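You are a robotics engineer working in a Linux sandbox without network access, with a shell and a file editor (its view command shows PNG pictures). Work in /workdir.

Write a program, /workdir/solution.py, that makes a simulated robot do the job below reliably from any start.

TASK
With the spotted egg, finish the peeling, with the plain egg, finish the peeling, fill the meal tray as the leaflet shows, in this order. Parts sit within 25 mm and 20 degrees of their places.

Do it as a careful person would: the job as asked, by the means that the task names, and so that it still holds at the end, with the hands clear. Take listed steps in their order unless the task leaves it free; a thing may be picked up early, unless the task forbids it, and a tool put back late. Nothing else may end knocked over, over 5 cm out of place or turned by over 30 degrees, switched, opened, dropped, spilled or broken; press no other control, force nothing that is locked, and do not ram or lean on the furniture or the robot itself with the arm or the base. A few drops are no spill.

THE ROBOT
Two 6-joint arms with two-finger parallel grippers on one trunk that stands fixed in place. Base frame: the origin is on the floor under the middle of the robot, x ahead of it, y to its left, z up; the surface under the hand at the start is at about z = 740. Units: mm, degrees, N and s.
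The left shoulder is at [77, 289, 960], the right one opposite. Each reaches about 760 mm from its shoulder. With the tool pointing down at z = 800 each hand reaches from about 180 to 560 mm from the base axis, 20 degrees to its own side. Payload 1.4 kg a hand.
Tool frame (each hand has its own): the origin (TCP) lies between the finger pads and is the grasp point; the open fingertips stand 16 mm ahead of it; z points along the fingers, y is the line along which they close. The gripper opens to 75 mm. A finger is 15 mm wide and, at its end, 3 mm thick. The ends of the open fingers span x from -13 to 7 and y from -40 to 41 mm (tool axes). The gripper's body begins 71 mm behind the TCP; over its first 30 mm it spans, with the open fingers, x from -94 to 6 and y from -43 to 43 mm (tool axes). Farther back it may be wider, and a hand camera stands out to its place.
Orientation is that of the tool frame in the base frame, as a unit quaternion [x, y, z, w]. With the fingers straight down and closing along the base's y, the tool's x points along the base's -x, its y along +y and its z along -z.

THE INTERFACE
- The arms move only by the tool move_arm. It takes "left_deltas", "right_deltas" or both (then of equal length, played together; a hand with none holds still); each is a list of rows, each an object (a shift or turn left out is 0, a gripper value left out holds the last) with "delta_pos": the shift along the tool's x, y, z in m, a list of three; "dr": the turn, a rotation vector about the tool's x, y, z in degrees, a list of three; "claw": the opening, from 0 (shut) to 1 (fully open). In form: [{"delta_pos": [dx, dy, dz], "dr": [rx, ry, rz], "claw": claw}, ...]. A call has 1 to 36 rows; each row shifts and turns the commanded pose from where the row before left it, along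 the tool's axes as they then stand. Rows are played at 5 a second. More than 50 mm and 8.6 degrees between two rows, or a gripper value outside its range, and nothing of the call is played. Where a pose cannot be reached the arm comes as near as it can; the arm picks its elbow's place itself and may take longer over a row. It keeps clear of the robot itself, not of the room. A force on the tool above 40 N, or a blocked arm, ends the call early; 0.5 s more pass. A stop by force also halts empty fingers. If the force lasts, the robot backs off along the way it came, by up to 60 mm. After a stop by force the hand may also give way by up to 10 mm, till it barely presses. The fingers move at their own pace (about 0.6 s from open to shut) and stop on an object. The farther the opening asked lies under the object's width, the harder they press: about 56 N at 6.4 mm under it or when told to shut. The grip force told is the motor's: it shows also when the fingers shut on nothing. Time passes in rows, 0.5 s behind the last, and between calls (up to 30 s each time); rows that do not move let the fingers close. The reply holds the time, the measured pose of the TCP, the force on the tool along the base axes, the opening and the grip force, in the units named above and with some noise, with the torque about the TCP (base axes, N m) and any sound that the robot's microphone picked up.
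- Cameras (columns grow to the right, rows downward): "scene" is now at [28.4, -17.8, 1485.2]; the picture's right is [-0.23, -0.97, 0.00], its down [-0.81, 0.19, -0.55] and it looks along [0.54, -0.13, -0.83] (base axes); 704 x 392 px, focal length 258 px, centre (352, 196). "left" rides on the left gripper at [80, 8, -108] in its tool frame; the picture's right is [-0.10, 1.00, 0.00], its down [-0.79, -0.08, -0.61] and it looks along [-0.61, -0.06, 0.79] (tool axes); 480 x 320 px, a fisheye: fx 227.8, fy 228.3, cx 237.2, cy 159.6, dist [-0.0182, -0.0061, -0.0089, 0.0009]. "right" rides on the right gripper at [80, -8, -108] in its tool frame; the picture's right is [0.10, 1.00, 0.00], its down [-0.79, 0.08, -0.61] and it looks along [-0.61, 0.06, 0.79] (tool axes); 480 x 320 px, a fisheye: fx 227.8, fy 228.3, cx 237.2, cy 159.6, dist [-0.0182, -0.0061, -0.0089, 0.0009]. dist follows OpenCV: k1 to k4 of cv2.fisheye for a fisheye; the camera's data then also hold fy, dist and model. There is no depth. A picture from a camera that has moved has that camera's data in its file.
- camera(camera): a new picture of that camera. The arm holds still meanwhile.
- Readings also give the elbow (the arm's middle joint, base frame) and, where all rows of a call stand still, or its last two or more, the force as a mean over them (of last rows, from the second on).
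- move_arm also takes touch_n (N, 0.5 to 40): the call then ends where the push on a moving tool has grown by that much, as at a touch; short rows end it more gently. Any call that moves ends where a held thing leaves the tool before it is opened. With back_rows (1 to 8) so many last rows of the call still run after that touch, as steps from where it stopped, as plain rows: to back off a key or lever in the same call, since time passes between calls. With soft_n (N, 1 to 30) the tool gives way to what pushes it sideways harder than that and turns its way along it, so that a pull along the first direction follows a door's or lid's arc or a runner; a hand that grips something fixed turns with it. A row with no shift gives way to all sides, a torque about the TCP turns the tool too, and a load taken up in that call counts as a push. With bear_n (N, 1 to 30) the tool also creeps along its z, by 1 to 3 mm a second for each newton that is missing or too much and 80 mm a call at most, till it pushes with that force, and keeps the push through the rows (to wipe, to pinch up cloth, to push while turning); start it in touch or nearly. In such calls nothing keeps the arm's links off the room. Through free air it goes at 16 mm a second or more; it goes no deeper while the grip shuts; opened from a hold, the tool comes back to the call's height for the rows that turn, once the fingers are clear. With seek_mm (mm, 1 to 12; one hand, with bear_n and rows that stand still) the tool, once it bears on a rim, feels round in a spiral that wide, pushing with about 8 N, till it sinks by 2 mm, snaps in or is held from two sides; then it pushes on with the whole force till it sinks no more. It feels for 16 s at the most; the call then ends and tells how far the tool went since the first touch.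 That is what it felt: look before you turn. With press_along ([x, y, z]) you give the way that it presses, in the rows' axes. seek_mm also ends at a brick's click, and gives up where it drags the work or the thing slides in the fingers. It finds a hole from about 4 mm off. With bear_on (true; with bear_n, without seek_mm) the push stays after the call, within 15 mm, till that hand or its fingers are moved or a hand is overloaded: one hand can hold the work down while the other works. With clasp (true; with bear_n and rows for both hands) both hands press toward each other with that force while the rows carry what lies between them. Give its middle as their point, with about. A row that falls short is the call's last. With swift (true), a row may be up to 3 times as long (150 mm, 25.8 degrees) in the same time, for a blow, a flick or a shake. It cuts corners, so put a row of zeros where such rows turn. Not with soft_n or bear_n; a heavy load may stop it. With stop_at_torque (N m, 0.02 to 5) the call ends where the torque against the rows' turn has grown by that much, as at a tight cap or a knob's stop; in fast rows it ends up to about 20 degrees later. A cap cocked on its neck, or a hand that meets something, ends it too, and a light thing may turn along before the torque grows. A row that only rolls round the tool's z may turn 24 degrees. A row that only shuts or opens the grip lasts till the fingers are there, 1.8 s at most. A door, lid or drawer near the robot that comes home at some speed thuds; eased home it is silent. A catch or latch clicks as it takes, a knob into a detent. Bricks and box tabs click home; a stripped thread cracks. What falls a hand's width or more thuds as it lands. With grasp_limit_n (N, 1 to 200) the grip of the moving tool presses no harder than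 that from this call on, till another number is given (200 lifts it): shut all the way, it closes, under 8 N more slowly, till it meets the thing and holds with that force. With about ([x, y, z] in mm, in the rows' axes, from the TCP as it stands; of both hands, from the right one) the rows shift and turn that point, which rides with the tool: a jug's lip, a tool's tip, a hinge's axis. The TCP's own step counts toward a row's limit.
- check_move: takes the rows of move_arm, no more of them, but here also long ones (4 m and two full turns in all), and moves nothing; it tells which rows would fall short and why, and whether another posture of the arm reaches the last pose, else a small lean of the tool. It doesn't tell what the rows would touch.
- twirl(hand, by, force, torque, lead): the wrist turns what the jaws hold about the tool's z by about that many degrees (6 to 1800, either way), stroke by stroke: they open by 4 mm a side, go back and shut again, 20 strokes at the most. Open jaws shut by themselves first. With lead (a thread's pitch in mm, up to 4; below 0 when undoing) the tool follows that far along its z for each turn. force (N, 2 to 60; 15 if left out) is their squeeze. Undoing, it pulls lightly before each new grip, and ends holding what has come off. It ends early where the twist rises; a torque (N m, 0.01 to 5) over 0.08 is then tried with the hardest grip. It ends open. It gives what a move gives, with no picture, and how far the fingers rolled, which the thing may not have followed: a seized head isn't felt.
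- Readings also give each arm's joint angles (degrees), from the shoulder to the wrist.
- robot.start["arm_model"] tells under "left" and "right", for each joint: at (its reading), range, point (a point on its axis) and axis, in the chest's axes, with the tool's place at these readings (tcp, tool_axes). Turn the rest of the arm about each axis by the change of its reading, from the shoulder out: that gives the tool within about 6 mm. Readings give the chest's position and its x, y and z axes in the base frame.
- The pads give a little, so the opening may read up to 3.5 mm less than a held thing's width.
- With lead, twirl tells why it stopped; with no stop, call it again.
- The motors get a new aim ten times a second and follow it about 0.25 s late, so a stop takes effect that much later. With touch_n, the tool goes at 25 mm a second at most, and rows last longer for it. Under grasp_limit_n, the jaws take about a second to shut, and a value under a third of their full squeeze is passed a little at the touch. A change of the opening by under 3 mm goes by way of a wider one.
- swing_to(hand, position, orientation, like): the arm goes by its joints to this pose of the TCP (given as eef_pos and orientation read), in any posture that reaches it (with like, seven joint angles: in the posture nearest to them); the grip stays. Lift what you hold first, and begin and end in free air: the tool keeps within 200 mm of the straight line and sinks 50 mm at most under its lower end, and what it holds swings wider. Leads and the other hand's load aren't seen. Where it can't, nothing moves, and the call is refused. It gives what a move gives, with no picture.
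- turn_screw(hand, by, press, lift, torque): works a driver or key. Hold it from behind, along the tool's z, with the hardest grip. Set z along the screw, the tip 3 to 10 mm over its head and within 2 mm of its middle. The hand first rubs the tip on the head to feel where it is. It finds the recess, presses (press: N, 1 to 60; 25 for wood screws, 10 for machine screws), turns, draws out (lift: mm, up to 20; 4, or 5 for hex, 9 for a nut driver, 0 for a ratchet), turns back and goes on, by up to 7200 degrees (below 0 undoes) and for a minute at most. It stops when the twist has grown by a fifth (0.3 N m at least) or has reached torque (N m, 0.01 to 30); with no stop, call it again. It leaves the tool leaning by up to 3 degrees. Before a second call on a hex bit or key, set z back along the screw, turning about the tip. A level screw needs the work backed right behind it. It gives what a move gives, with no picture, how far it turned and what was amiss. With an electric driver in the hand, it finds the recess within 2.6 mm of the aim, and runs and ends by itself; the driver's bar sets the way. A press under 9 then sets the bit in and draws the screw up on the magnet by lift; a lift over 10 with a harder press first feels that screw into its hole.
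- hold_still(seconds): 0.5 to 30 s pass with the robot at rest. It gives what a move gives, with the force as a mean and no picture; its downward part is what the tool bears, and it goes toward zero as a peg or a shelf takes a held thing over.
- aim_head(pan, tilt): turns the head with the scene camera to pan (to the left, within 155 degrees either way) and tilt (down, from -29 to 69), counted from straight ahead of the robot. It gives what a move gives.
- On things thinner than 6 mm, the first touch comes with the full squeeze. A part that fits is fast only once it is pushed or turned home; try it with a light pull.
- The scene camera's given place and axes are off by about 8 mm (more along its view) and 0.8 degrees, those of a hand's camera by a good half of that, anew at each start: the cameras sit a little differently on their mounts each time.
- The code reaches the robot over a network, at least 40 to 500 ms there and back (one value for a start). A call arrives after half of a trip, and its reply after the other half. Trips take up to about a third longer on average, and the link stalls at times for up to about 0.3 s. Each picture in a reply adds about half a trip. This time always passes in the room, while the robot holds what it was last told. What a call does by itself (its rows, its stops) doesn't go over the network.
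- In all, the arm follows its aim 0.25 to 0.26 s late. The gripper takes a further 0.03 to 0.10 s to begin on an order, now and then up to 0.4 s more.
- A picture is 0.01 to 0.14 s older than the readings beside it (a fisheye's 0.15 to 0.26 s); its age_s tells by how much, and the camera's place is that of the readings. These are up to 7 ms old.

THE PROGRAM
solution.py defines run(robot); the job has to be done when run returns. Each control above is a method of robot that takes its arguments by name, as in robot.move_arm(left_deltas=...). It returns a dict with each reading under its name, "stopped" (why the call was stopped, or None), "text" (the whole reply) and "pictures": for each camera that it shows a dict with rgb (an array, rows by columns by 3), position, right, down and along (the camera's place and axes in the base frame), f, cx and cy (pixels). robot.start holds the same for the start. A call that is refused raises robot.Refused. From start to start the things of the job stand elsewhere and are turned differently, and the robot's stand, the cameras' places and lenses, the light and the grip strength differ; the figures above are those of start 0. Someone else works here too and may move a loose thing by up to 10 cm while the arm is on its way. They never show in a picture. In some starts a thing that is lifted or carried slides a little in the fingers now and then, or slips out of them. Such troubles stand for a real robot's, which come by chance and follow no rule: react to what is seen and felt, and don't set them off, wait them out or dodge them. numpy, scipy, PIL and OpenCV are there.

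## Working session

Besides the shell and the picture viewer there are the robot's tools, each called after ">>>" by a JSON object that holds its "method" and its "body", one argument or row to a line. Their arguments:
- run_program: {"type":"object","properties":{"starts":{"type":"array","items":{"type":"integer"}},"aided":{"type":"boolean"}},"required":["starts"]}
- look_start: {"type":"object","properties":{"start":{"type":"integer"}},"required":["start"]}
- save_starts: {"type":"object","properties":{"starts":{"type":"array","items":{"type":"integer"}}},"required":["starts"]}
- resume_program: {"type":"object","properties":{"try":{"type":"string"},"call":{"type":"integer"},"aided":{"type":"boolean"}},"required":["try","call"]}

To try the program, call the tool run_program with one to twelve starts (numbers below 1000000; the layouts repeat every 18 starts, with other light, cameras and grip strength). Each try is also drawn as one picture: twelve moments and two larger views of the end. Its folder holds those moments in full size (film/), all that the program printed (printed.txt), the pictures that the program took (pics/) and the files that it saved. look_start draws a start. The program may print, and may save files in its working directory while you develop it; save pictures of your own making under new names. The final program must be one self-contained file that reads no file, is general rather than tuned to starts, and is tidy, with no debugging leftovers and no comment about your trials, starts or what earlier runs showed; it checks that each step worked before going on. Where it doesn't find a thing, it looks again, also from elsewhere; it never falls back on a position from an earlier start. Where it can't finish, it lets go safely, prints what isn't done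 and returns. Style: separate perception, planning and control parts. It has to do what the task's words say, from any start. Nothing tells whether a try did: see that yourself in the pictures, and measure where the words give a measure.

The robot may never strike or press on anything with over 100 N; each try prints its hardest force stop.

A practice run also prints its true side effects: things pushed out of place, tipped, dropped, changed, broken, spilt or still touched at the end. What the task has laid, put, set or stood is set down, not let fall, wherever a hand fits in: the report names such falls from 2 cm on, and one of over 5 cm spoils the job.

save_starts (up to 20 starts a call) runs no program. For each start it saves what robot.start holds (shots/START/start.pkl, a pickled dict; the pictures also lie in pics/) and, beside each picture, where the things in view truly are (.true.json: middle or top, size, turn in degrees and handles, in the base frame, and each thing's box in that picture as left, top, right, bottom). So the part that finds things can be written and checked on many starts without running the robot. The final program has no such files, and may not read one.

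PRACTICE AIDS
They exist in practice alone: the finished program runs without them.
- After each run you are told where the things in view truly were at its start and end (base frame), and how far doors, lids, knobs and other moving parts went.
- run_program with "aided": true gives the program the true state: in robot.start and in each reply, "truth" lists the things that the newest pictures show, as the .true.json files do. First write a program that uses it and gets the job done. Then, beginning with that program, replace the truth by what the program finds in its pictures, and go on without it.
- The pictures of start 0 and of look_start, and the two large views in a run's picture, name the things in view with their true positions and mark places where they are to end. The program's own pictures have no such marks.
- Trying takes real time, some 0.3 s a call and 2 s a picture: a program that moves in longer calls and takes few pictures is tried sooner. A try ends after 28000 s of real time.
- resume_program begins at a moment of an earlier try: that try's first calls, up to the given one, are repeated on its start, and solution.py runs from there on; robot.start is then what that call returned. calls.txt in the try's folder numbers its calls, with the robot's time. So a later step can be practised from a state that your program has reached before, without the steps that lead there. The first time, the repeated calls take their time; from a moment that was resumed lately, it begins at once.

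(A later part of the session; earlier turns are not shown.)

View /workdir/tmp/a.png

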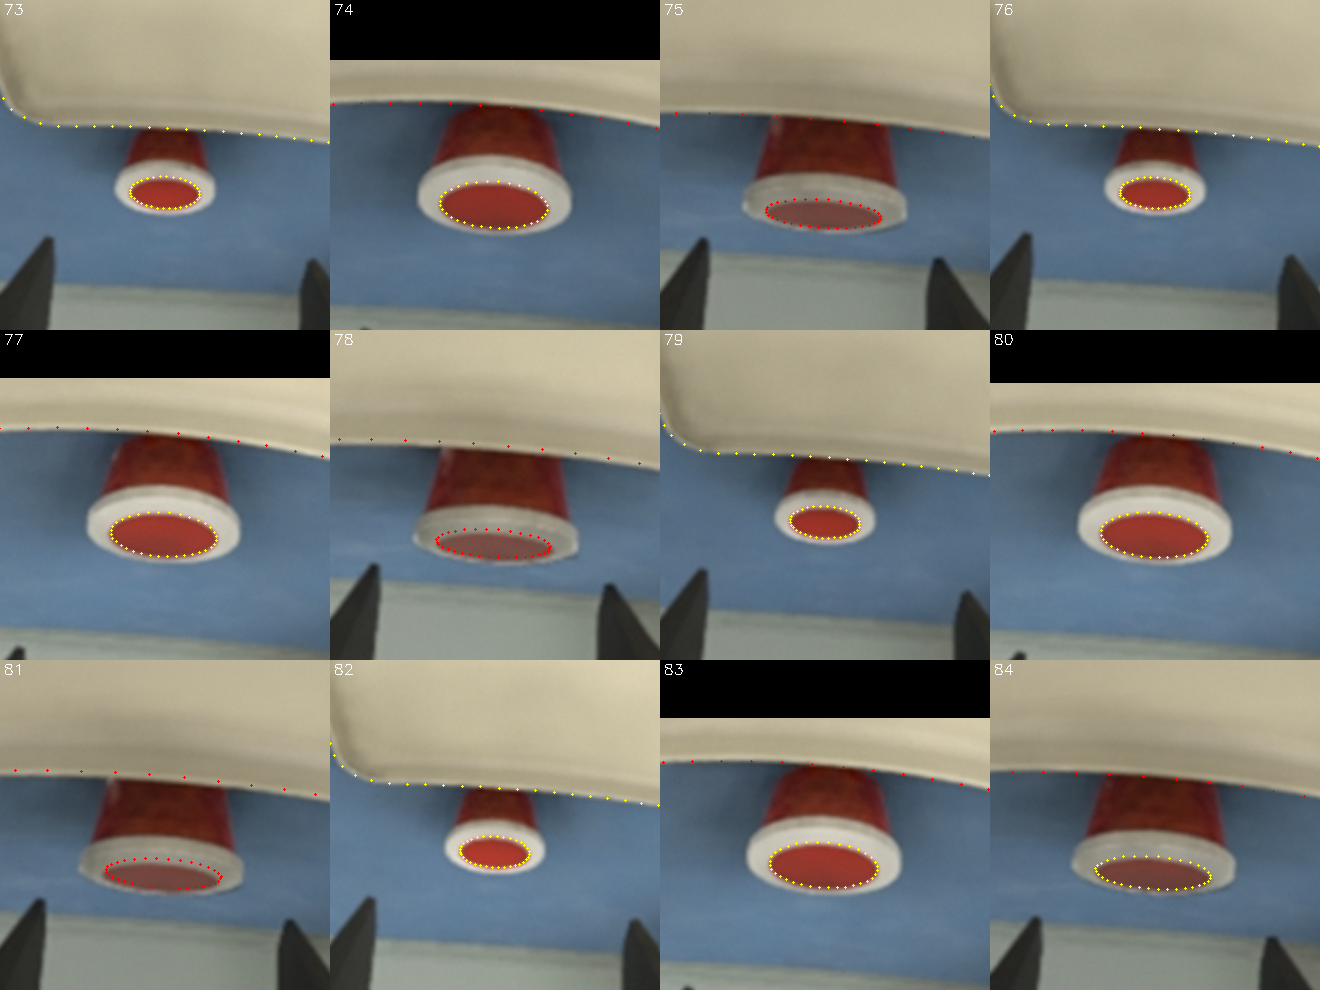

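```bash
cd /workdir && cp -r src tmp/src_042 && wc -l src/*.py && cat build.sh && cat src/d_control.py
```

```text
   362 src/a_geometry.py
   754 src/b_perception.py
   685 src/c_planning.py
   255 src/d_control.py
   496 src/e_job.py
  2552 total
#!/bin/sh
# build.sh [extra files]: the parts in src/ joined into solution.py
cd /workdir && python - "$@" <<'PY'
import glob,sys
parts=[open(f).read().strip('\n') for f in sorted(glob.glob('src/[a-e]_*.py'))+sys.argv[1:]]
s='\n\n\n'.join(parts)+'\n'; compile(s,'solution.py','exec'); open('solution.py','w').write(s); print(len(s.split('\n')),'lines')
PY

# ======================================================================
# Control
# ======================================================================

OUTWARD_DRIFT = 0.35                                    # of the hand, for each mm that its command lies below it
GAUGE_DOUBT = np.array([2.2, 0.8, 0.8])                 # of a measured height and tilt
JOINT_DOUBT = np.array([4.0, 0.5, 1.0, 1.5, 0.7, 2.0])  # of the arm's height and of the joints' readings


class Setback(Exception):
    """A step did not go as planned; the job looks again and retries."""
    tries_used = 1


class Lost(Setback):
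    """A thing is not where it was thought to be."""
    reason = 'is not where it was expected'

    def __init__(self, thing):
        super().__init__(f'the {thing.name} {self.reason}')
        self.thing = thing


class Missed(Lost):
    """The closing fingers did not find a thing, and may have pushed it."""
    reason = 'was not between the fingers'


class Stuck(Lost):
    """No move can be planned with a thing where it is thought to be; another look seldom helps."""
    reason = 'leaves no way to go on'
    tries_used = 7


def require(*things):
    for thing in things:
        if thing.pose is None:
            raise Lost(thing)


class Arm:
    """One arm with its gripper and camera. Its poses are true ones: the readings with their errors added."""

    def __init__(self, robot, hand):
        self.robot, self.hand = robot, hand
        self.gaugings = []              # errors in height and tilt measured on vessels, each with its joint slopes
        self.joint_errors = np.zeros(6)
        self.unexplained = np.zeros(3)  # what those leave of the error that was measured last
        self.mounts = []                # measured errors of the camera's place on the hand
        self.shunned = []               # poses at which the present step met a setback
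        self.tint = TABLE_TINT
        self._take(robot.start)
        self.command = self.measured_at = self.reading
        self.trim = np.zeros(6)         # what the command must be ahead of the pose, for sag and friction

    def _take(self, reply):
        self.reading = shift(reply[self.hand + '_eef_pos'])
        self.reading[:3, :3] = Rotation.from_quat(reply[self.hand + '_orientation']).as_matrix()
        self.opening = reply[self.hand + '_opening']

    def bias(self, tools):
        """The step from tool poses as they are read to the true ones."""
        away = norm(at(tools) - at(self.measured_at)) + 5 * angle_between(tools, self.measured_at)
        error = joint_slopes(self.hand, tools) @ self.joint_errors + np.multiply.outer(ramp(away, 700, 80), self.unexplained)
        return error @ np.eye(6)[2:5]

    def correct(self, step, gauged):
        """Take note of a measured error of the tool's pose; one `gauged` on a vessel also tells of the joints."""
        slopes, error = joint_slopes(self.hand, self.reading), step_between(self.reading, nudged(self.pose, step))[2:5]
        if gauged:
            self.gaugings.append(np.c_[slopes, error] / GAUGE_DOUBT[:, None])
            rows = np.vstack([*self.gaugings, np.c_[np.diag(1 / JOINT_DOUBT), np.zeros(6)]])
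            self.joint_errors = np.linalg.lstsq(rows[:, :-1], rows[:, -1], rcond=None)[0]
        self.unexplained, self.measured_at = error - slopes @ self.joint_errors, self.reading

    @property
    def pose(self):
        return nudged(self.reading, self.bias(self.reading))

    @property
    def aim(self):
        """The pose that the arm was last told to take."""
        untrimmed = nudged(self.command, -self.trim)
        return nudged(untrimmed, self.bias(untrimmed))

    def as_read(self, tools):
        return nudged(tools, -self.bias(nudged(tools, -self.bias(tools))))

    def reach_margin(self, tools, *changes):
        """The least margin of tool poses, and of those that the changes make of them."""
        tools = nudged(tools, -self.bias(tools))
        return np.min([reach_margin(self.hand, poses) for poses in (tools, *(change(tools) for change in changes))], 0)

    def _within_reach(self, commands):
        inward = unit((arm_base(self.hand) - at(commands)) * [1, 1, 0])
        for _ in range(25):
            commands = shift(inward * (joints(self.hand, commands)[1] < 0.3)[:, None]) @ commands
        return commands

    def _play(self, commands, opening=None, **options):
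        """Send a row for each commanded pose."""
        rows, before = [], self.command
        for command in commands:
            step = step_between(np.eye(4), inverse(before) @ command)
            count = int(max(norm(step[:3]) / 49, norm(step[3:]) / 8.4)) + 1
            for pose in nudged(np.eye(4), np.outer(np.arange(count), step / count)):
                rows.append({'delta_pos': (pose[:3, :3].T @ step[:3] / count / 1000).tolist(), 'dr': (step[3:] / count).tolist()})
            before = command
        if opening is not None:
            rows[0]['claw'] = float(np.clip(opening / FULL_OPENING, 0, 1))
        for first in range(0, len(rows), 36):
            try:
                reply = self.robot.move_arm(**{self.hand + '_deltas': rows[first:first + 36]}, **options)
            except self.robot.Refused as refusal:
                raise Setback(f'a move of the {self.hand} arm was refused: {refusal}') from refusal
            self._take(reply)
            if reply['stopped'] or 'out of reach' in reply['text']:
                self.command, self.trim = self.reading, np.zeros(6)
                raise Setback(f"the {self.hand} arm stopped: {reply['stopped'] or 'out of reach'}")
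        self.command = commands[-1]

    def follow(self, path, opening=None):
        self._play(self._within_reach(nudged(self.as_read(path), self.trim)), opening)

    def fly(self, path, sag, opening=None):
        """Follow a long path. The command begins as far above it as the arm now hangs, and ends `sag` above it."""
        lag = max(at(self.command)[2] - at(self.reading)[2] - sag, 0)
        self.trim = np.r_[sag * Z, 0, 0, 0]
        self.follow(lifted(path, np.linspace(lag, 0, len(path))[:, None]), opening)

    def take_up_slack(self):
        """Carry the present lag of the arm over to the moves that follow."""
        self.trim = step_between(self.reading, self.command)

    def go(self, goal, pace, opening=None):
        """Go straight to a pose."""
        self.follow(straight(self.aim, goal, pace), opening)

    def settle(self, goal, tolerance=1.3, axes=(1, 1, 1)):
        """Correct the command until the tool is at a pose, along the given base axes."""
        for _ in range(3):
            miss = step_between(self.pose, goal) * np.r_[axes, 1, 1, 1]
            if norm(miss[:3]) < tolerance:
                return
            self.trim = (self.trim + 0.9 * miss).clip([-14] * 3 + [-4] * 3, [14] * 3 + [4] * 3)
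            self.go(goal, 8)

    def rise(self, height):
        """Lift the hand straight up by about a height, however far it hangs behind."""
        goal = lifted(self.pose, height)
        self.go(goal, 10)
        short = at(goal)[2] - at(self.pose)[2]
        if short > 12:
            self.go(lifted(goal, short), 10)

    def come_over(self, goal, height, above, opening=None):
        """Come to rest exactly at above(goal, height), from somewhat higher up."""
        self.take_up_slack()
        now = at(self.pose)[2] - at(goal)[2]
        if norm(at(above(goal, now)) - at(self.pose)) > 3 or angle_between(self.pose, goal) > 3:
            self.go(above(goal, max(now, height)), 15, opening)
        self.go(above(goal, height), 15, opening)
        self.settle(above(goal, height), 2.0, (1, 1, 0))

    def come_down(self, goal):
        """Bring the open hand down on a pose from just above it."""
        self.take_up_slack()
        start = raised(goal, at(self.pose)[2] - at(goal)[2])
        if norm(at(start) - at(self.pose)) > 1.5:
            self.go(start, 8)
            self.settle(start, 1.5, (1, 1, 0))
        self.go(goal, 9)

    def set_fingers(self, opening, rows=3):
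        self._play([self.command] * rows, opening)

    def grip(self, force):
        self._play([self.command] * 2, 0, grasp_limit_n=force)
        self.wait_for_fingers()

    def wait_for_fingers(self):
        for _ in range(5):
            before = self.opening
            self._play([self.command] * 2)
            if abs(self.opening - before) < 0.6:
                return

    def _pressing(self, pose, depth):
        """The aim with which the tool presses straight down at a pose. The soft joints
        give way outward under a load, so that aim lies inward as well as below."""
        inward = unit((arm_base(self.hand) - at(pose)) * [1, 1, 0])
        return shift(depth * (OUTWARD_DRIFT * inward - Z)) @ pose

    def stroke_down(self, length, enough):
        """Push the hand down step by step, for a length or until `enough()`; returns how far it went."""
        start, gone, depth = self.pose, 0.0, 5.0
        while gone < length and depth < 36 and not enough():
            depth += 4
            self.go(self._pressing(lifted(start, -gone), depth), 6)
            gone, depth = at(start)[2] - at(self.pose)[2], depth + gone - (at(start)[2] - at(self.pose)[2])
        self.go(self.pose, 12)
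        return gone

    def rest_on_floor(self, pose, depth):
        """Lower the hand at a pose until it stays behind a command that lies a depth below it."""
        for _ in range(3):
            height = at(self.pose)[2]
            self.go(lifted(pose, height - at(pose)[2] - depth), 8)
            if at(self.pose)[2] > height - depth / 3:
                return

    def scoop(self, pose, depth, opening):
        """Rest the lower finger on the floor at a pose, and work it under what lies before it:
        the fingers close step by step to an opening, and the hand follows them down."""
        self.rest_on_floor(pose, depth)
        for narrower in np.linspace(self.opening, opening, 5)[1:]:
            self.go(lifted(self.aim, abs(pose[2, 1]) * (narrower - self.opening) / 2), 2, narrower)

    def scour(self, pose, depth, sway):
        """Press what is held on the floor at a pose, and draw it to and fro along the closing line."""
        self.take_up_slack()
        pressed, across = self._pressing(pose, depth), sway * unit(pose[:3, 1] * [1, 1, 0])
        for side in (0, 1, -1, 1, -1, 0):
            self.go(shift(side * across) @ pressed, 12)
        self.go(pose, 12)

    def draw(self, start, end, depth):
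        """Press the fingers on something at one pose, draw them to another and lift them."""
        self.take_up_slack()
        self.go(lifted(start, 12), 12)
        self.settle(lifted(start, 12), 2.0)
        self.take_up_slack()
        self.go(self._pressing(start, depth), 8)
        self.go(self._pressing(end, depth), 7)
        self.go(lifted(self.pose), 15)

    def look(self):
        """A view of the hand's camera once it is steady, with the hand itself marked as hidden."""
        for _ in range(4):
            before = self.reading
            self._play([self.command])
            if norm(step_between(before, self.reading) * [1, 1, 1, 3, 3, 3]) < 2.5:
                break
        picture = self.robot.camera(camera=self.hand)['pictures'][self.hand]
        view = View(picture, camera_pose(picture), self.tint)
        self.tint = view.tint
        mount = inverse(self.reading) @ view.pose
        if len(self.mounts) < 5 and self.opening > FULL_OPENING - 1.5:
            error = mount_error(view, self.reading)
            if error is not None:
                self.mounts.append(step_between(mount, inverse(self.reading) @ nudged(view.pose, error)))
        view.pose = self.pose @ nudged(mount, np.median(self.mounts or [np.zeros(6)], 0))
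        hide_hand(view, self.pose, self.opening)
        return view
```

```bash
cd /workdir && cat src/e_job.py
```

```text
# ======================================================================
# The job
# ======================================================================

HEAD_AIMS = ((-5, 56), (-25, 50), (15, 50), (-5, 66))
LAST_LOOK = 28.0            # height above a grasp from which the hand aims for the last time
CARRY_HEIGHT = 44.0
RUB_FORCE, EGG_FORCE, FIRM_FORCE, SCOUR_FORCE, FAR_FORCE = 2, 8, 15, 20, 30
SCOUR_DEPTHS = (19, 25)     # how far the command lies below the floor for a first and a second try
DRAW_DEPTH, SCOOP_DEPTH = 20, 30
REMOTE = 705.0              # from this distance on, a thing that escapes the fingers may end out of reach
SHELL_AREA = 450.0          # the least that shows of a loose piece, in mm²
SHELL_THICKNESS = 1.7       # what a piece adds to the opening once it is loose under a pad


class Job:
    def __init__(self, robot):
        self.robot = robot
        self.table = Table()
        self.arms = [Arm(robot, hand) for hand in SIDE]
        self.active = self.arms[0]      # the arm that moved last
        self.held = None                # the thing in its hand
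        self.hold = None                # the pose of that thing in the tool's frame
        self.held_width = 0.0
        self.setback = None             # the setback that is still to be recovered from
        self.shown = []                 # the things that the last look showed
        self.drawn = []                 # the vessels that have been drawn nearer

    # ------------------------------------------------------------ moving about

    def travel(self, arm, goal, opening=FULL_OPENING):
        """Take an arm over the things to a pose, with the other arm out of the way."""
        for other in self.arms:
            if other is not arm:
                self.park(other)
        self.fly(arm, goal, opening)

    def fly(self, arm, goal, opening=FULL_OPENING):
        self.active = arm
        if self.held is None:
            arm.fly(plan_path(self.table, arm, goal, opening), 0, opening)
        else:
            arm.fly(plan_path(self.table, arm, goal, arm.opening, self.held), 4)
            self.track(arm)

    def is_parked(self, arm):
        return norm(at(arm.pose) - at(parking(arm.hand))) < 40

    def park(self, *arms):
        for arm in arms:
            if not self.is_parked(arm):
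                self.fly(arm, parking(arm.hand))

    def track(self, arm):
        """Let the held thing's pose follow the hand."""
        if self.held is not None:
            self.held.pose = arm.pose @ self.hold

    def is_holding(self, arm):
        return self.held is not None and arm.opening > self.held_width - 14

    # ------------------------------------------------------------ looking

    def wide_views(self):
        """Views of the whole table: the scene camera's with several aims, then those of the hands."""
        for pan, tilt in HEAD_AIMS:
            self.park(*self.arms)
            self.robot.aim_head(pan=pan, tilt=tilt)
            picture = self.robot.camera(camera='scene')['pictures']['scene']
            yield View(picture, camera_pose(picture))
        for arm in self.arms:
            for tool in lookouts(arm.hand):
                self.travel(arm, tool)
                yield arm.look()

    def find_all(self):
        """Look over the table, from one place after another, until everything has been seen."""
        table = self.table
        for view in self.wide_views():
            survey(view, table, [thing for thing in table.everything if thing.pose is None])
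            if table.things == table.everything:
                return

    def look(self, arm, *wanted):
        """Look with a hand's camera, and correct the arm and the things near it. The wanted things must show."""
        view, tool = arm.look(), arm.pose
        if self.held is not None:
            if not self.is_holding(arm):
                raise Setback(f'the {self.held.name} has slipped out')
            self.track(arm)
            pose = fit_held(view, self.held, tool)
            if pose is not None:
                self.held.pose, self.hold = pose, inverse(tool) @ pose
            hide_food(view, self.held)
        self.shown, error = inspect(view, self.table, tool, (4, 2) if arm.gaugings else (8, 3), wanted, self.held)
        arm.correct(error, any(thing.kind in HOLLOWS for thing in self.shown))
        self.track(arm)
        for thing in wanted:
            if thing not in self.shown:
                raise Lost(thing)
        return view.moved(arm.pose @ inverse(tool))

    def overlook(self, thing, *more):
        """A view from above that shows a thing, and maybe more."""
        require(thing, *more)
        move = cheapest(self.arms, lambda arm, bound: viewpoint(arm, thing, bound))
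        if move is None:
            raise Stuck(thing)
        self.travel(move.arm, move.place)
        return self.look(move.arm, thing, *more)

    def examine(self, *things):
        """Like overlook, from other sides if need be; None if no view shows the things."""
        views = []
        return views[0] if self.persist(lambda: views.append(self.overlook(*things)), lambda: views, 4) else None

    def seek(self, thing):
        """Look for a lost thing where it last was, then wherever a wide view shows one like it."""
        def is_there():
            with suppress(Setback):
                self.overlook(thing)
                return True

        last, ruled_out = thing.pose, []
        if is_there():
            return
        for view in self.wide_views():
            if not survey(view, self.table, [thing], ruled_out):
                continue
            if thing.pose is last or is_there():
                return
            ruled_out.append(at(thing.pose))
            if last is None:
                thing.pose = None
            else:
                note_pose(self.table, thing, last)
                last = thing.pose

    # ------------------------------------------------------------ gripping

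    def approach(self, thing, move, plan, above=raised, opening=FULL_OPENING):
        """Bring the hand over a thing, and return the move as `plan(arm, bound)` renews it after each look."""
        arm = move.arm
        for looks in range(6):
            self.travel(arm, above(move.grasp.tool), opening)
            self.look(arm, thing)
            move = plan(arm, np.inf)
            if move is None:
                raise Setback(f'no way to get at the {thing.name}')
            if is_close(arm.pose, above(move.grasp.tool), looks):
                return move
        raise Setback(f'the hand did not come to rest over the {thing.name}')

    def reach_for(self, thing, move, plan):
        """Bring the open fingers just above a thing, and aim them for the last time."""
        move = self.approach(thing, move, plan)
        grasp, before = move.grasp, thing.pose
        move.arm.come_over(grasp.tool, LAST_LOOK, raised, grasp.width + 2 * grasp.gap)
        self.look(move.arm, thing)
        if norm(at(thing.pose) - at(before)) > 12:
            raise Setback(f'the {thing.name} has moved')
        grasp.tool = shift(at(thing.pose) - at(before)) @ grasp.tool
        return move

    def pick_up(self, thing, grasps_of, places_for, force):
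        """Take a thing with a grasp that suits one of the places that `places_for(arm, fine)` gives;
        returns the move, or None if no arm has one."""
        def plan(arm, bound):
            return plan_move(self.table, arm, thing, grasps_of(thing), places_for(arm, False), bound)

        move = cheapest(self.arms, plan)
        if move is None:
            return None
        move = self.reach_for(thing, move, plan)
        arm, grasp = move.arm, move.grasp
        arm.come_down(grasp.tool)
        if is_scoop(grasp.tool):
            arm.scoop(grasp.tool, SCOOP_DEPTH, grasp.width + 4)
        else:
            arm.settle(grasp.tool, 2.0)
        arm.grip(force)
        if not -9 < arm.opening - grasp.width < 7:
            raise Missed(thing)
        self.held, self.held_width = thing, arm.opening
        self.hold = gripped(thing, grasp.tool if is_scoop(grasp.tool) else arm.pose)
        self.lift(arm)
        return move

    def lift(self, arm):
        """Lift the held thing to the height at which it is carried."""
        self.track(arm)
        position = at(self.held.pose)
        arm.rise(max(0, self.table.at_rest(self.held.kind, position)[2] + CARRY_HEIGHT - position[2]))
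        self.track(arm)

    def placing(self, arm, places_for):
        """The tool's pose for the best of the places that the held thing can be brought to."""
        grasp = Grasps(arm.pose[None], np.array([arm.opening + 1]), np.array([RELEASE_GAP]), np.zeros(1))
        move = best_place(self.table, arm, self.held, grasp, places_for(arm, True))
        if move is None:
            raise Setback(f'no room to set the {self.held.name} down')
        return move.place

    def carry(self, arm, place, places_for, *vessel):
        """Carry the held thing over a place, renewing that after each look; returns the place."""
        for looks in range(5):
            self.travel(arm, lifted(place, CARRY_HEIGHT))
            self.look(arm, *vessel)
            place = self.placing(arm, places_for)
            if is_close(arm.pose, lifted(place, CARRY_HEIGHT), looks):
                break
        return place

    def lay_down(self, arm, place, places_for, *vessel):
        """Set the held thing down at the best of the places, and see where it has come to rest."""
        thing = self.held
        place = self.carry(arm, place, places_for, *vessel)
        arm.come_over(place, LAST_LOOK, lifted)
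        arm.take_up_slack()
        arm.go(lifted(place, -2), 9)
        self.let_go(arm, release_opening(self.table, thing, arm.pose, arm.opening + 1.5))
        self.look(arm, thing)

    def let_go(self, arm, opening, pressed=False):
        """Open the fingers as far as there is room, lift the hand if it is among the things, and open it fully.
        A hand that may be `pressed` on something goes straight up first, so as not to drag it along."""
        self.track(arm)
        if self.held is not None:
            note_pose(self.table, self.held, self.held.pose)
            self.held = None
        for egg in self.table.eggs:
            egg.certainty = 0.0
        arm.set_fingers(opening)
        if at(arm.pose)[2] < TABLE_Z + 75:
            if pressed:
                arm.rise(15)
            arm.go(raised(arm.pose, HOVER + 5), 15)
        arm.set_fingers(FULL_OPENING, 2)

    def transfer(self, thing, places_for, *vessel, far=False):
        """Move a thing to one of the places; False if no arm can."""
        force = EGG_FORCE if thing.kind is EGG else FAR_FORCE if far and thing.kind.period else FIRM_FORCE
        move = self.pick_up(thing, partial(far_grasps, self.table) if far else grasps_for, places_for, force)
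        if move is not None:
            self.lay_down(move.arm, move.place, places_for, *vessel)
        return move is not None

    def draw_nearer(self, thing):
        """Draw a thing a little nearer with the shut fingers, laid on top of a food or dipped into a vessel;
        False if no arm can. No vessel is drawn twice."""
        is_vessel = thing.kind in HOLLOWS
        plan = partial(plan_tug if is_vessel else plan_draw, self.table, thing)
        move = None if thing in self.drawn else cheapest(self.arms, plan)
        if move is None:
            return False
        move = self.approach(thing, move, plan, lifted, 0.0)
        self.drawn += [thing] * is_vessel
        move.arm.draw(move.grasp.tool, move.place, 0 if is_vessel else DRAW_DEPTH)
        self.look(move.arm, thing)
        return True

    # ------------------------------------------------------------ setbacks

    def set_aside(self, arm):
        """Set the held thing down at the nearest free place."""
        self.lift(arm)
        self.look(arm)
        places = spare_places(self.table, self.held)
        self.lay_down(arm, self.placing(arm, lambda arm, fine: places), lambda arm, fine: places)

    def recover(self):
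        """After a setback: set down what is held, lift the hand clear, and find what was lost."""
        arm, thing = self.active, self.held
        arm.shunned.append(arm.pose)
        arm.wait_for_fingers()
        if self.is_holding(arm):
            self.set_aside(arm)
        else:
            self.let_go(arm, arm.opening + 10, pressed=True)
            if thing is not None:
                self.look(arm, thing)
        if isinstance(self.setback, Lost):
            self.seek(self.setback.thing)
            for food in self.table.contents(self.setback.thing):
                if food not in self.shown:
                    self.seek(food)
        self.setback = None

    def persist(self, step, done, tries):
        """Repeat a step until it is done, with a recovery after each setback."""
        for arm in self.arms:
            arm.shunned = []
        while tries > 0:
            try:
                if self.setback is not None:
                    self.recover()
                if not done():
                    step()
                if done():
                    return True
                tries -= 1
            except Setback as setback:
                print('Setback:', setback)
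                self.setback = setback
                tries -= setback.tries_used
        return False

    # ------------------------------------------------------------ peeling

    def scour_egg(self, egg, piece, work):
        """Take an egg up and rub a piece of its shell off on the floor of the dish, until that is seen to lie there."""
        table = self.table

        def scouring(arm, fine):
            return scouring_places(table, arm, egg, piece)

        def resting(arm, fine):
            return resting_places(table, arm, egg)

        move = self.pick_up(egg, side_grasps, scouring, SCOUR_FORCE)
        if move is None:
            return self.turn_egg(egg)
        arm = move.arm
        spot = self.carry(arm, move.place, scouring, table.dish) @ self.hold
        hover, before = arm.pose, litter_at(table, at(spot)[None], 36)

        def came_off():
            return litter_at(table, at(spot)[None], 36) > before + SHELL_AREA

        for depth in SCOUR_DEPTHS:
            place = spot @ inverse(self.hold)
            arm.come_over(place, LAST_LOOK, lifted)
            arm.scour(place, depth, SCOUR_SWAY + 5)
            work[piece] -= 0.3 if piece == UNDERSIDE else 0.2
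            arm.go(hover, 12)
            self.look(arm)
            if came_off():
                work[piece] = 0
                break
        self.lay_down(arm, self.placing(arm, resting), resting, table.dish)
        if came_off():
            work[piece] = 0

    def turn_egg(self, egg):
        """Lay an egg that can't be worked on where it is at a better place in the dish."""
        if not (self.transfer(egg, lambda arm, fine: resting_places(self.table, arm, egg), self.table.dish)
                or self.bring_nearer(egg)):
            raise Stuck(egg)

    def rub_flanks(self, egg, work):
        """Slide the lightly shut fingers down an egg's flanks, until both pieces are felt to come loose and part them."""
        def plan(arm, bound):
            return plan_rub(self.table, arm, egg, bound)

        move = cheapest(self.arms, plan) if self.table.dish.covers(at(egg.pose)) else None
        if move is None:
            return self.turn_egg(egg)
        move = self.reach_for(egg, move, plan)
        arm, top = move.arm, raised(move.grasp.tool, RUB_TO - RUB_FROM - 1)
        arm.come_down(top)
        for _ in range(3):
            arm.settle(top, 2.0)
            arm.grip(RUB_FORCE)
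            if not -6 < arm.opening - move.grasp.width < 7:
                raise Missed(egg)
            parted = arm.opening + 1.6 * SHELL_THICKNESS
            work[FLANKS] -= arm.stroke_down(RUB_TO - RUB_FROM, lambda: arm.opening > parted) / 25
            if arm.opening > parted:
                work[FLANKS] = 0
            if work[FLANKS] <= 0:
                break
            arm.set_fingers(arm.opening + 8)
            arm.go(top, 8)
        self.let_go(arm, release_opening(self.table, egg, arm.pose, arm.opening + 1.5))
        self.look(arm, egg)

    def peel(self, egg):
        """Take the shell off an egg. A piece is done with once it was seen or felt to come loose,
        or has been rubbed several times as far as a piece needs."""
        work = dict.fromkeys((UNDERSIDE, CAP, FLANKS), 1.0)

        def step():
            require(self.table.dish, egg)
            piece = next(piece for piece in work if work[piece] > 0)
            if piece == FLANKS:
                self.rub_flanks(egg, work)
            else:
                self.scour_egg(egg, piece, work)

        egg.peeled = self.persist(step, lambda: max(work.values()) <= 0, 24)
        return egg.peeled

    # ------------------------------------------------------------ filling the tray

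    def bring_nearer(self, thing):
        """Carry a thing that is hard to get at to a handier spot, or draw it there; False if no arm can."""
        if thing not in self.shown:
            self.overlook(thing)
            return True
        distance, wall = distance_out(thing), wall_before(self.table, thing)
        if distance > REMOTE and wall is None and self.draw_nearer(thing) and distance_out(thing) < distance - 4:
            return True
        nearer = nearer_places(self.table, thing)
        return (self.transfer(thing, lambda arm, fine: nearer, far=True)
                or wall is not None and self.draw_nearer(wall) or self.draw_nearer(thing))

    def serve(self, food):
        """Take a food to its place, by way of other spots if no arm can do it in one move."""
        table = self.table

        def places(arm, fine):
            return places_near(table, food, meal_place(table, food), arm.hand, fine)

        def is_done():
            return is_served(table, food, 17, 15)

        def step():
            require(table.tray, food)
            match_rolls(table)
            if is_done() or self.transfer(food, places, table.tray):
                return
            relay = relay_places(table, self.arms, food, meal_place(table, food))
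            if relay is None:
                raise Stuck(table.tray)
            if not (self.transfer(food, lambda arm, fine: relay) or self.bring_nearer(food)):
                raise Stuck(food)

        self.persist(step, is_done, 20)

    def confirm(self, food):
        """Whether a food lies well within the bounds of its place, by a look from above and, in doubt, from a second side."""
        table = self.table

        def step():
            self.overlook(food, table.tray)
            self.active.shunned.append(self.active.pose)

        if is_served(table, food, 60, 90):
            self.persist(step, lambda: food in self.shown and is_served(table, food, 15, 12), 2)
        return is_served(table, food, 19, 15)

    def fill_tray(self):
        table = self.table
        view = self.examine(table.tray)
        if view is None:
            return
        table.tray.pose = tray_direction(view, table.tray.pose)
        nearer_roll_first(table)
        astray = table.foods
        for _ in range(3):
            for food in astray:
                self.serve(food)
            self.shown = []
            astray = [food for food in table.foods if not self.confirm(food)]
            if not astray:
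                return

    # ------------------------------------------------------------ from start to end

    def work(self):
        table = self.table
        self.persist(self.find_all, lambda: table.things == table.everything, 1)
        self.examine(table.dish, *table.eggs)
        if all(self.peel(egg) for egg in table.eggs):
            self.fill_tray()

    def withdraw(self):
        """Leave both hands empty and clear of the table."""
        def clear():
            return self.held is None and all(map(self.is_parked, self.arms))

        def lower_and_open():
            arm = self.active
            if self.held is not None:
                self.track(arm)
                arm.go(shift(self.table.at_rest(self.held.kind, at(self.held.pose)) - at(self.held.pose)) @ arm.pose, 6)
            self.let_go(arm, arm.opening + 10)

        for _ in range(3):
            if self.persist(lambda: self.park(*self.arms), clear, 3):
                return
            self.setback = None
            self.persist(lower_and_open, lambda: self.held is None, 1)

    def report(self):
        undone = [f'the {egg.name} is not peeled' for egg in self.table.eggs if not egg.peeled]
        undone += [f'the {food.name} is not in its place' for food in self.table.foods if not is_served(self.table, food, 25, 20)]
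        print('Not done: ' + '; '.join(undone) + '.' if undone else 'Both eggs are peeled and the tray is filled.')


def run(robot):
    job = Job(robot)
    job.work()
    job.withdraw()
    job.report()
```

```bash
cd /workdir && sed -n 1,360p src/c_planning.py
```

```text
# ======================================================================
# Planning
# ======================================================================

HOVER = 55.0            # how far the hand waits and looks above a grasp or a place
RELEASE_GAP = 2.0       # room that each finger needs to let go
SLACK = 2.5             # how much less room will do for a move that is under way
PINCHED = 100.0         # a move that costs this much is too tight to begin, though one that is under way goes on
PLATFORM_EDGE, PLATFORM_TOP = 180.0, 900.0


# ---------------------------------------------------------------- clearance

def hand_model():
    """Points on the hand (tool frame): x, y, z, how it moves with the half opening, room it needs."""
    sections = ((16, (-6, 0, 6), 3, 0), (10, (-9, 7), 4.5, 0), (4, (-13, -3, 7), 6, 0), (-3, (-18, 7), 8, 0),
                (-11, (-24, -8, 7), 10, 1), (-20, (-35, 7), 13, 1), (-30, (-48, -20, 7), 17, 2),
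                (-41, (-70, -32, 7), 22, 2), (-52, (-92, -64, -36, -14, 7), 27, 4))
    fingers = [(x, side * y, z, side, room) for z, xs, thickness, room in sections
               for x in xs for y in (0, thickness) for side in (1, -1)]
    body = [(x, y, z, 0, 5) for x in (-94, -60, -27, 6) for y in (-43, 0, 43) for z in (-60, -100)]
    camera_and_wrist = [(90, 0, -121, 0, 28), (45, 0, -110, 0, 22), (-44, 0, -166, 0, 60)]
    return np.array(fingers + body + camera_and_wrist, float)


HAND = hand_model()
FINGERTIPS = HAND[HAND[:, 2] >= 10]


def hand_points(model, tools, openings):
    return transform(tools, model[:, :3] + np.multiply.outer(np.divide(openings, 2), model[:, 3])[..., None] * Y)


def distance_to_things(things, points):
    """Distance to the nearest of the things. A food makes way for a light push, so reaching into one counts for less."""
    distance = np.full(points.shape[:-1], 99.0)
    for thing in things:
        radius = np.hypot(*thing.kind.half[:2])
        near = (abs(points - at(thing.pose)) < np.array([radius, radius, thing.kind.half[2]]) + 75).all(-1)
        gap = thing.distance(points[near])
        distance[near] = np.minimum(distance[near], gap if thing.kind in HOLLOWS else gap - gap.clip(-6, 0) * 5 / 6)
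    return distance


def distance_to_room(table, points, top=True):
    """Distance to the robot's platform, the leaflet and the table top."""
    distance = np.maximum(points[..., 0] - PLATFORM_EDGE, points[..., 2] - PLATFORM_TOP)
    if top:
        distance = np.minimum(distance, points[..., 2] - TABLE_Z)
    if table.leaflet is not None:
        local = transform(inverse(table.leaflet @ turn(Y, LEAFLET_LEAN)), points)
        outside = np.maximum(np.maximum(-local[..., 0], abs(local[..., 1]) - LEAFLET_WIDTH / 2), local[..., 2] - LEAFLET_LENGTH)
        distance = np.minimum(distance, outside - 8)
    return distance


def others(table, thing):
    return [other for other in table.things if other is not thing]


def hand_clearance(table, things, tools, openings, model=HAND):
    points = hand_points(model, tools, openings)
    return (np.minimum(distance_to_things(things, points), distance_to_room(table, points)) - model[:, 4]).min(-1)


def ring_round(kind, height):
    """Points round a food (its own frame) at a height above its underside."""
    inset = kind.edge - np.sqrt(kind.edge ** 2 - max(kind.edge - height, 0) ** 2)
    ring = rounded_rectangle(*(2 * (kind.half[:2] - inset)), kind.corner - inset, height - kind.half[2])
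    return along_loop(ring, 11.0)[0]


def side_room(table, thing, poses):
    """Room beside a food that lies at each of these poses."""
    rings = [ring_round(thing.kind, height) for height in (8, thing.kind.half[2] + 2)]
    points = transform(levelled(poses), np.vstack([*rings, np.zeros(3)]))
    things = others(table, thing)
    room = distance_to_things([other for other in things if other.kind not in HOLLOWS], points)
    for vessel in (other for other in things if other.kind in HOLLOWS):
        room = np.minimum(room, vessel.distance(points, floor=False))
    return room.min(-1)


def lifted(tools, height=HOVER):
    return shift(height * Z) @ tools


def raised(tools, height=HOVER):
    """The poses higher up in the plane of the fingers, in which the open hand comes and goes."""
    closing = tools[..., :3, 1]
    up = Z - closing * closing[..., 2:]
    return shift(height * up / up[..., 2:].clip(0.3)) @ tools


def shortfall(value, plenty, least, slack=0.0):
    """A cost that is 0 from `plenty` on and grows to 1 at `least`. Below that it is pinched for a `slack`, then endless."""
    cost = ramp(value, plenty, least) ** 2 + (value < least) * PINCHED * (1 + least - value)
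    return np.where(value < least - slack, np.inf, cost)


def nearness(tools, pose):
    """1 for tool poses that lie over or under a pose and are turned like it, falling to 0 for others."""
    return ramp(norm((at(tools) - at(pose))[..., :2]), 80, 10) * ramp(angle_between(tools, pose), 40, 0)


def habit_cost(arm, tools):
    """Cost for leaving the pose that the arm has, and for going back to one where it met a setback."""
    return 1.5 * (1 - nearness(tools, arm.pose)) + sum(2.5 * nearness(tools, pose) for pose in arm.shunned)


def posture_cost(arm, tools):
    """Cost of working at these poses: for slanting, and for coming near the end of the arm's reach."""
    lean, tilt = np.degrees(np.arcsin(tools[..., 2, :2].clip(-1, 1))).T * [[-1], [1]]
    margin = arm.reach_margin(tools, lifted, raised)
    return ((lean - 5) / 35) ** 2 + (tilt / 25) ** 2 + 3 * shortfall(margin, 18, 2, 1.5) + habit_cost(arm, tools)


def crowding_cost(table, thing, tools, widths, gaps, least):
    """Cost for the want of room when the hand comes down to these poses with its fingers
    `gaps` away from a thing, and closes on it."""
    around = others(table, thing)
    room = np.minimum(hand_clearance(table, around, tools, widths + 2 * gaps),
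                      hand_clearance(table, around, tools, widths + gaps / 2, FINGERTIPS))
    free = room >= least - SLACK
    for height in (12, 30):
        room[free] = np.minimum(room[free], hand_clearance(table, around, raised(tools[free], height), (widths + 2 * gaps)[free]))
    return 4 * shortfall(room, 7, least, SLACK)


# ---------------------------------------------------------------- grasps

@dataclass
class Grasps:
    """Ways of gripping one thing; each field has one entry for each way."""
    tool: np.ndarray
    width: np.ndarray
    gap: np.ndarray
    cost: np.ndarray

    def __getitem__(self, which):
        return Grasps(*(field[which] for field in vars(self).values()))

    def __add__(self, other):
        return Grasps(*map(np.concatenate, zip(vars(self).values(), vars(other).values())))


def width_along(kind, directions):
    """What the fingers must span to close on a food along these directions (its own frame)."""
    if kind in (EGG, TANGERINE):
        return norm(directions * kind.size)
    dx, dy, dz = abs(directions).T
    if kind is TUB:
        return kind.size[1] + 10 * dz
    square = np.hypot(dy, dz)
    return (kind.size[1] + 13 * dx) / square + (kind is TEMPEH) * kind.size[2] * dz


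def either_way(*values):
    return sorted({0, *values, *np.negative(values)})


def tools_at(thing, closing, lean, tilt, overlap, offset=0.0, height=0.0):
    """Tool poses whose fingertips reach `overlap` past a point of a thing, and the widths that they span.
    The point lies `offset` along the thing and `height` above its middle."""
    frame = levelled(thing.pose)
    tools = (frame @ shift(np.outer(offset, X) + np.outer(height, Z)) @ tool_attitude(closing, lean, tilt)
             @ shift(np.outer(overlap - FINGERTIP, Z) + np.outer(np.clip(overlap / 5, 0, 3), X)))
    return tools, width_along(thing.kind, (inverse(frame) @ tools)[:, :3, 1])


def with_gaps(tools, widths, costs):
    """Grasps with a generous and with a tight gap between the open fingers and the thing."""
    gaps = np.minimum(9, (FULL_OPENING - 2 - widths) / 2)
    grasps = Grasps(tools, widths, gaps, costs) + Grasps(tools, widths, np.minimum(gaps, 4.5), costs + 1)
    return grasps[grasps.gap > 4]


def grasps_for(thing, far=False):
    """Candidate grasps for carrying a food. Those for a `far` one reach farther, and will do for a short way."""
    kind = thing.kind
    closings = np.arange(0, 360, 15) if kind.period in (0, 360) else [90, 270]
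    leans = np.r_[np.arange(-31, 48, 6), 50, 53] if not far else np.r_[np.arange(-31, 42, 6), np.arange(44, 54, 1.5)]
    tilts = either_way(*{TEMPEH: (), TUB: (10, 20) if far else ()}.get(kind, (10, 20, 28)))
    heights = kind.half[2] - np.array([6.5, 4]) if kind in (TEMPEH, TUB) else [0]
    offsets = either_way(*{ROLL: (12, 24, 34, 42), TEMPEH: (10, 20)}.get(kind, ()))
    offsets = [offset for offset in offsets if far or abs(offset) < 0.21 * kind.size[0]]
    closing, lean, tilt, overlap, offset, height = combinations(closings, leans, tilts, [10, 6], offsets, heights)
    tools, widths = tools_at(thing, closing, lean, tilt, overlap, offset, height)
    lengthwise = abs(dot(tools[:, :3, 1], thing.pose[:3, 0])) * (kind.period > 0)
    return with_gaps(tools, widths, 40 * lengthwise ** 2 * (1 - lengthwise ** 2) + (offset / 22) ** 2
                     + ((10 - overlap) / 6) ** 2 + (height - heights[0]) / 3)


def scoops_for(table, roll):
    """Grasps of a far roll with the hand on its side and wide open, the lower finger at the roll's foot.
    That finger must get down to the floor, so it needs room over any rim before the roll."""
    closing, lean, tilt, offset = combinations(np.add.outer([90, 270], either_way(10)).ravel(), np.arange(-37, 44, 5),
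                                               np.outer([-1, 1], [37, 42, 47, 52, 56]).ravel(), either_way(12, 24))
    tools, widths = tools_at(roll, closing, lean, tilt, np.ones(len(lean)), offset, np.zeros(len(lean)))
    gaps = (FULL_OPENING - 3 - widths) / 2
    tools = tools @ shift(np.outer(np.sign(tools[:, 2, 1]) * (gaps - 1.5), Y))
    lowest = hand_points(FINGERTIPS, tools, widths + 2 * gaps)[..., 2].min(-1)
    tools = raised(tools, (at(roll.pose)[2] - ROLL.half[2] + 1.5 - lowest)[:, None])
    scoops = Grasps(tools, widths, gaps, (offset / 12) ** 2 + (wrap(closing, 90) / 6) ** 2 + ramp(abs(tilt), 42, 56))
    scoops = scoops[np.maximum(*(reach_margin(hand, tools) for hand in SIDE)) > -10]
    rims = [vessel for vessel in table.vessels if not vessel.covers(at(roll.pose))]
    room = distance_to_things(rims, hand_points(HAND, scoops.tool, scoops.width + 2 * scoops.gap)).min(-1)
    return replace(scoops, cost=scoops.cost + 4 * shortfall(room, 14, 6, SLACK))


def far_grasps(table, thing):
    grasps = grasps_for(thing, far=True)
    return grasps + scoops_for(table, thing) if thing.kind is ROLL else grasps


def is_scoop(tool):
    return abs(tool[2, 1]) > 0.55


def centred(holds):
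    """Poses in the tool's frame, moved to the middle between the fingers."""
    return shift(-at(holds) * Y) @ holds


def gripped(thing, tool):
    """The pose of a thing in the tool's frame, once the closing fingers have squared and centred it."""
    skew = wrap(yaw_of(tool @ turn(Z, 90)) - 90 - yaw_of(thing.pose), 180) * (thing.kind.period == 180)
    return centred(inverse(nudged(tool, np.r_[0, 0, 0, -skew * Z])) @ thing.pose)


def is_close(A, B, looks):
    """Whether what a hand sees from one pose still holds at another; after some looks, less will do."""
    return norm(at(A) - at(B)) < 18 + 6 * looks and angle_between(A, B) < 14 + 3 * looks


def feasible_grasps(table, arm, thing, grasps, batch=250):
    """Those grasps that the arm can take, with their whole cost, in batches from the cheapest on."""
    fingertips = hand_points(np.array([[0, 4, FINGERTIP, 1], [0, -4, FINGERTIP, -1]]), grasps.tool, grasps.width)
    costs = grasps.cost + posture_cost(arm, grasps.tool) + litter_at(table, fingertips, 16).sum(-1) / 50
    grasps = replace(grasps, cost=costs)[np.argsort(costs)[:np.isfinite(costs).sum()]]
    for first in range(0, len(grasps.cost), batch):
        some = grasps[first:first + batch]
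        least = some.cost[0]
        some.cost = some.cost + crowding_cost(table, thing, some.tool, some.width, some.gap, 1.0)
        clear = hand_clearance(table, [thing], some.tool, some.width + 2 * some.gap) > 0
        yield least, some[np.isfinite(some.cost) & clear]


# ---------------------------------------------------------------- places

@dataclass
class Places:
    """Poses in which a thing may be laid down, and what each costs."""
    pose: np.ndarray
    cost: np.ndarray
    play: float = RELEASE_GAP   # room that the hand needs there on each side


def with_slants(kind, poses, costs, fine=False):
    """Places at these level poses, with the slants at which a kind may be let go; if `fine`, with more of them."""
    rolls = {EGG: np.arange(-180, 180, 12), ROLL: either_way(8, 15, 24), TANGERINE: either_way(12), TEMPEH: either_way(7)}
    pitches = {EGG: either_way(9), TANGERINE: either_way(12)}.get(kind, either_way(4, 8) if fine else [0])
    which, roll, pitch = combinations(np.flatnonzero(np.isfinite(costs)), rolls.get(kind, [0]), pitches)
    per_roll, per_pitch = {EGG: (0, 1 / 9), TANGERINE: (1 / 12, 1 / 9), ROLL: (1 / 12, 1 / 4)}.get(kind, (1 / 6, 1 / 4))
    return Places(poses[which] @ turn(Y, pitch) @ turn(X, roll), costs[which] + (per_roll * roll) ** 2 + (per_pitch * pitch) ** 2)


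def places_near(table, thing, target, hand, fine=False):
    """The target and those poses near it that will do as well; unless `fine`, only a few of them."""
    kind = thing.kind
    yaws = np.arange(0, 360, 15) if not kind.period else np.add.outer(np.arange(0, 360, kind.period), either_way(4, 8)).ravel()
    inward = np.outer([6, 12], unit((arm_base(hand) - at(target)) * [1, 1, 0]))
    moves = np.vstack([inward, transform(attitude(target), np.stack(combinations(*[either_way(2.5, 5, 8)] * 2, [0]), -1))])
    move, yaw = combinations(np.arange(len(moves)), yaws)
    poses = shift(moves[move]) @ target @ turn(Z, yaw)
    twins = [replace(food, pose=meal_place(table, food)) for food in others(table, thing) if food.kind is kind]
    left_for_twin = distance_to_things(twins, transform(poses, ring_round(kind, kind.half[2]))).min(-1)
    costs = ((norm(moves[move]) / 9) ** 2 + (wrap(yaw, kind.period or 15) / (4 if kind is EGG else 7)) ** 2
             + 3 * shortfall(side_room(table, thing, poses), 4, -1, SLACK) + 4 * ramp(left_for_twin, 10, 0) ** 2)
    aside = costs.reshape(len(moves), -1)[len(inward):]
    aside[aside.argsort(0).argsort(0) >= (25 if fine else 1)] = np.inf
    return with_slants(kind, poses, costs, fine)


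def meal_place(table, thing):
    """Where the leaflet puts a food."""
    x, y, yaw = next(row[2:] for row in MEAL if row[0] == thing.name)
    pose = table.tray.pose @ level([x, y, 0], yaw)
    return level(table.at_rest(thing.kind, at(pose)), yaw_of(pose))


def is_served(table, food, distance, angle):
    """Whether a food lies in its compartment, and within a distance and an angle of the leaflet's place."""
    if food.pose is None or table.tray.pose is None:
        return False
    place = meal_place(table, food)
    turned = wrap(yaw_of(food.pose) - yaw_of(place), 180) * (food.kind.period > 0)
    foot = transform(inverse(table.tray.pose) @ levelled(food.pose), ring_round(food.kind, 8))
    inside = hollow_distance(TRAY, foot, False).max() < (9 if food.kind is TUB else 5)
    return inside and norm(at(food.pose) - at(place)) < distance and abs(turned) < angle


def release_opening(table, thing, tool, width):
    """How wide the fingers may open to let go without pushing what stands beside them."""
    openings = np.minimum(width + 2 * np.arange(RELEASE_GAP, 8), FULL_OPENING)
    room = hand_clearance(table, others(table, thing), np.stack([tool] * len(openings)), openings)
    return openings[room >= min(1.5, room[0] - 0.3)].max()


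@dataclass
class Move:
    """A way for one arm to grip a thing and to lay it down."""
    arm: object
    grasp: Grasps
    place: np.ndarray       # the tool's pose when the thing is down
    cost: float


def best_place(table, arm, thing, grasps, places, bound=np.inf):
    """The cheapest move with one of these grasps to one of these places, if it costs less than `bound`."""
    move = None
    for some in np.array_split(np.argsort(grasps.cost), 1 + len(grasps.cost) * len(places.cost) // 30000):
        grasp, place = combinations(some, np.arange(len(places.cost)))
        holds = inverse(centred(inverse(grasps.tool) @ thing.pose))
        cost = grasps.cost[grasp] + places.cost[place]
        worthwhile = (cost < bound) & (dot(places.pose[place, 2, :3], holds[grasp, :3, 2]) < -0.45)
        grasp, place, cost = grasp[worthwhile], place[worthwhile], cost[worthwhile]
        tools = places.pose[place] @ holds[grasp]
        cost = cost + posture_cost(arm, tools)
        for batch in np.array_split(np.argsort(cost), 1 + len(cost) // 300):
            batch = batch[cost[batch] < bound]
            if not len(batch):
                break
            total = cost[batch] + crowding_cost(table, thing, tools[batch], grasps.width[grasp[batch]], places.play, -1.0)
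            if total.min() < bound:
                best = batch[total.argmin()]
                move, bound = Move(arm, grasps[grasp[best]], tools[best], total.min()), total.min() - 0.2
    return move


def plan_move(table, arm, thing, grasps, places, bound=np.inf):
    """The cheapest move of a thing from where it lies to one of the places, or None."""
    move = None
    for least, some in feasible_grasps(table, arm, thing, grasps):
        if not len(places.cost) or least + places.cost.min() >= bound:
            break
        move = best_place(table, arm, thing, some, places, bound) or move
        bound = bound if move is None else move.cost - 0.3
    return move


def cheapest(arms, plan):
    """The cheapest of the moves that plan(arm, bound) gives, or None."""
    best = None
    for arm in arms:
        best = plan(arm, PINCHED if best is None else best.cost) or best
    return best
```

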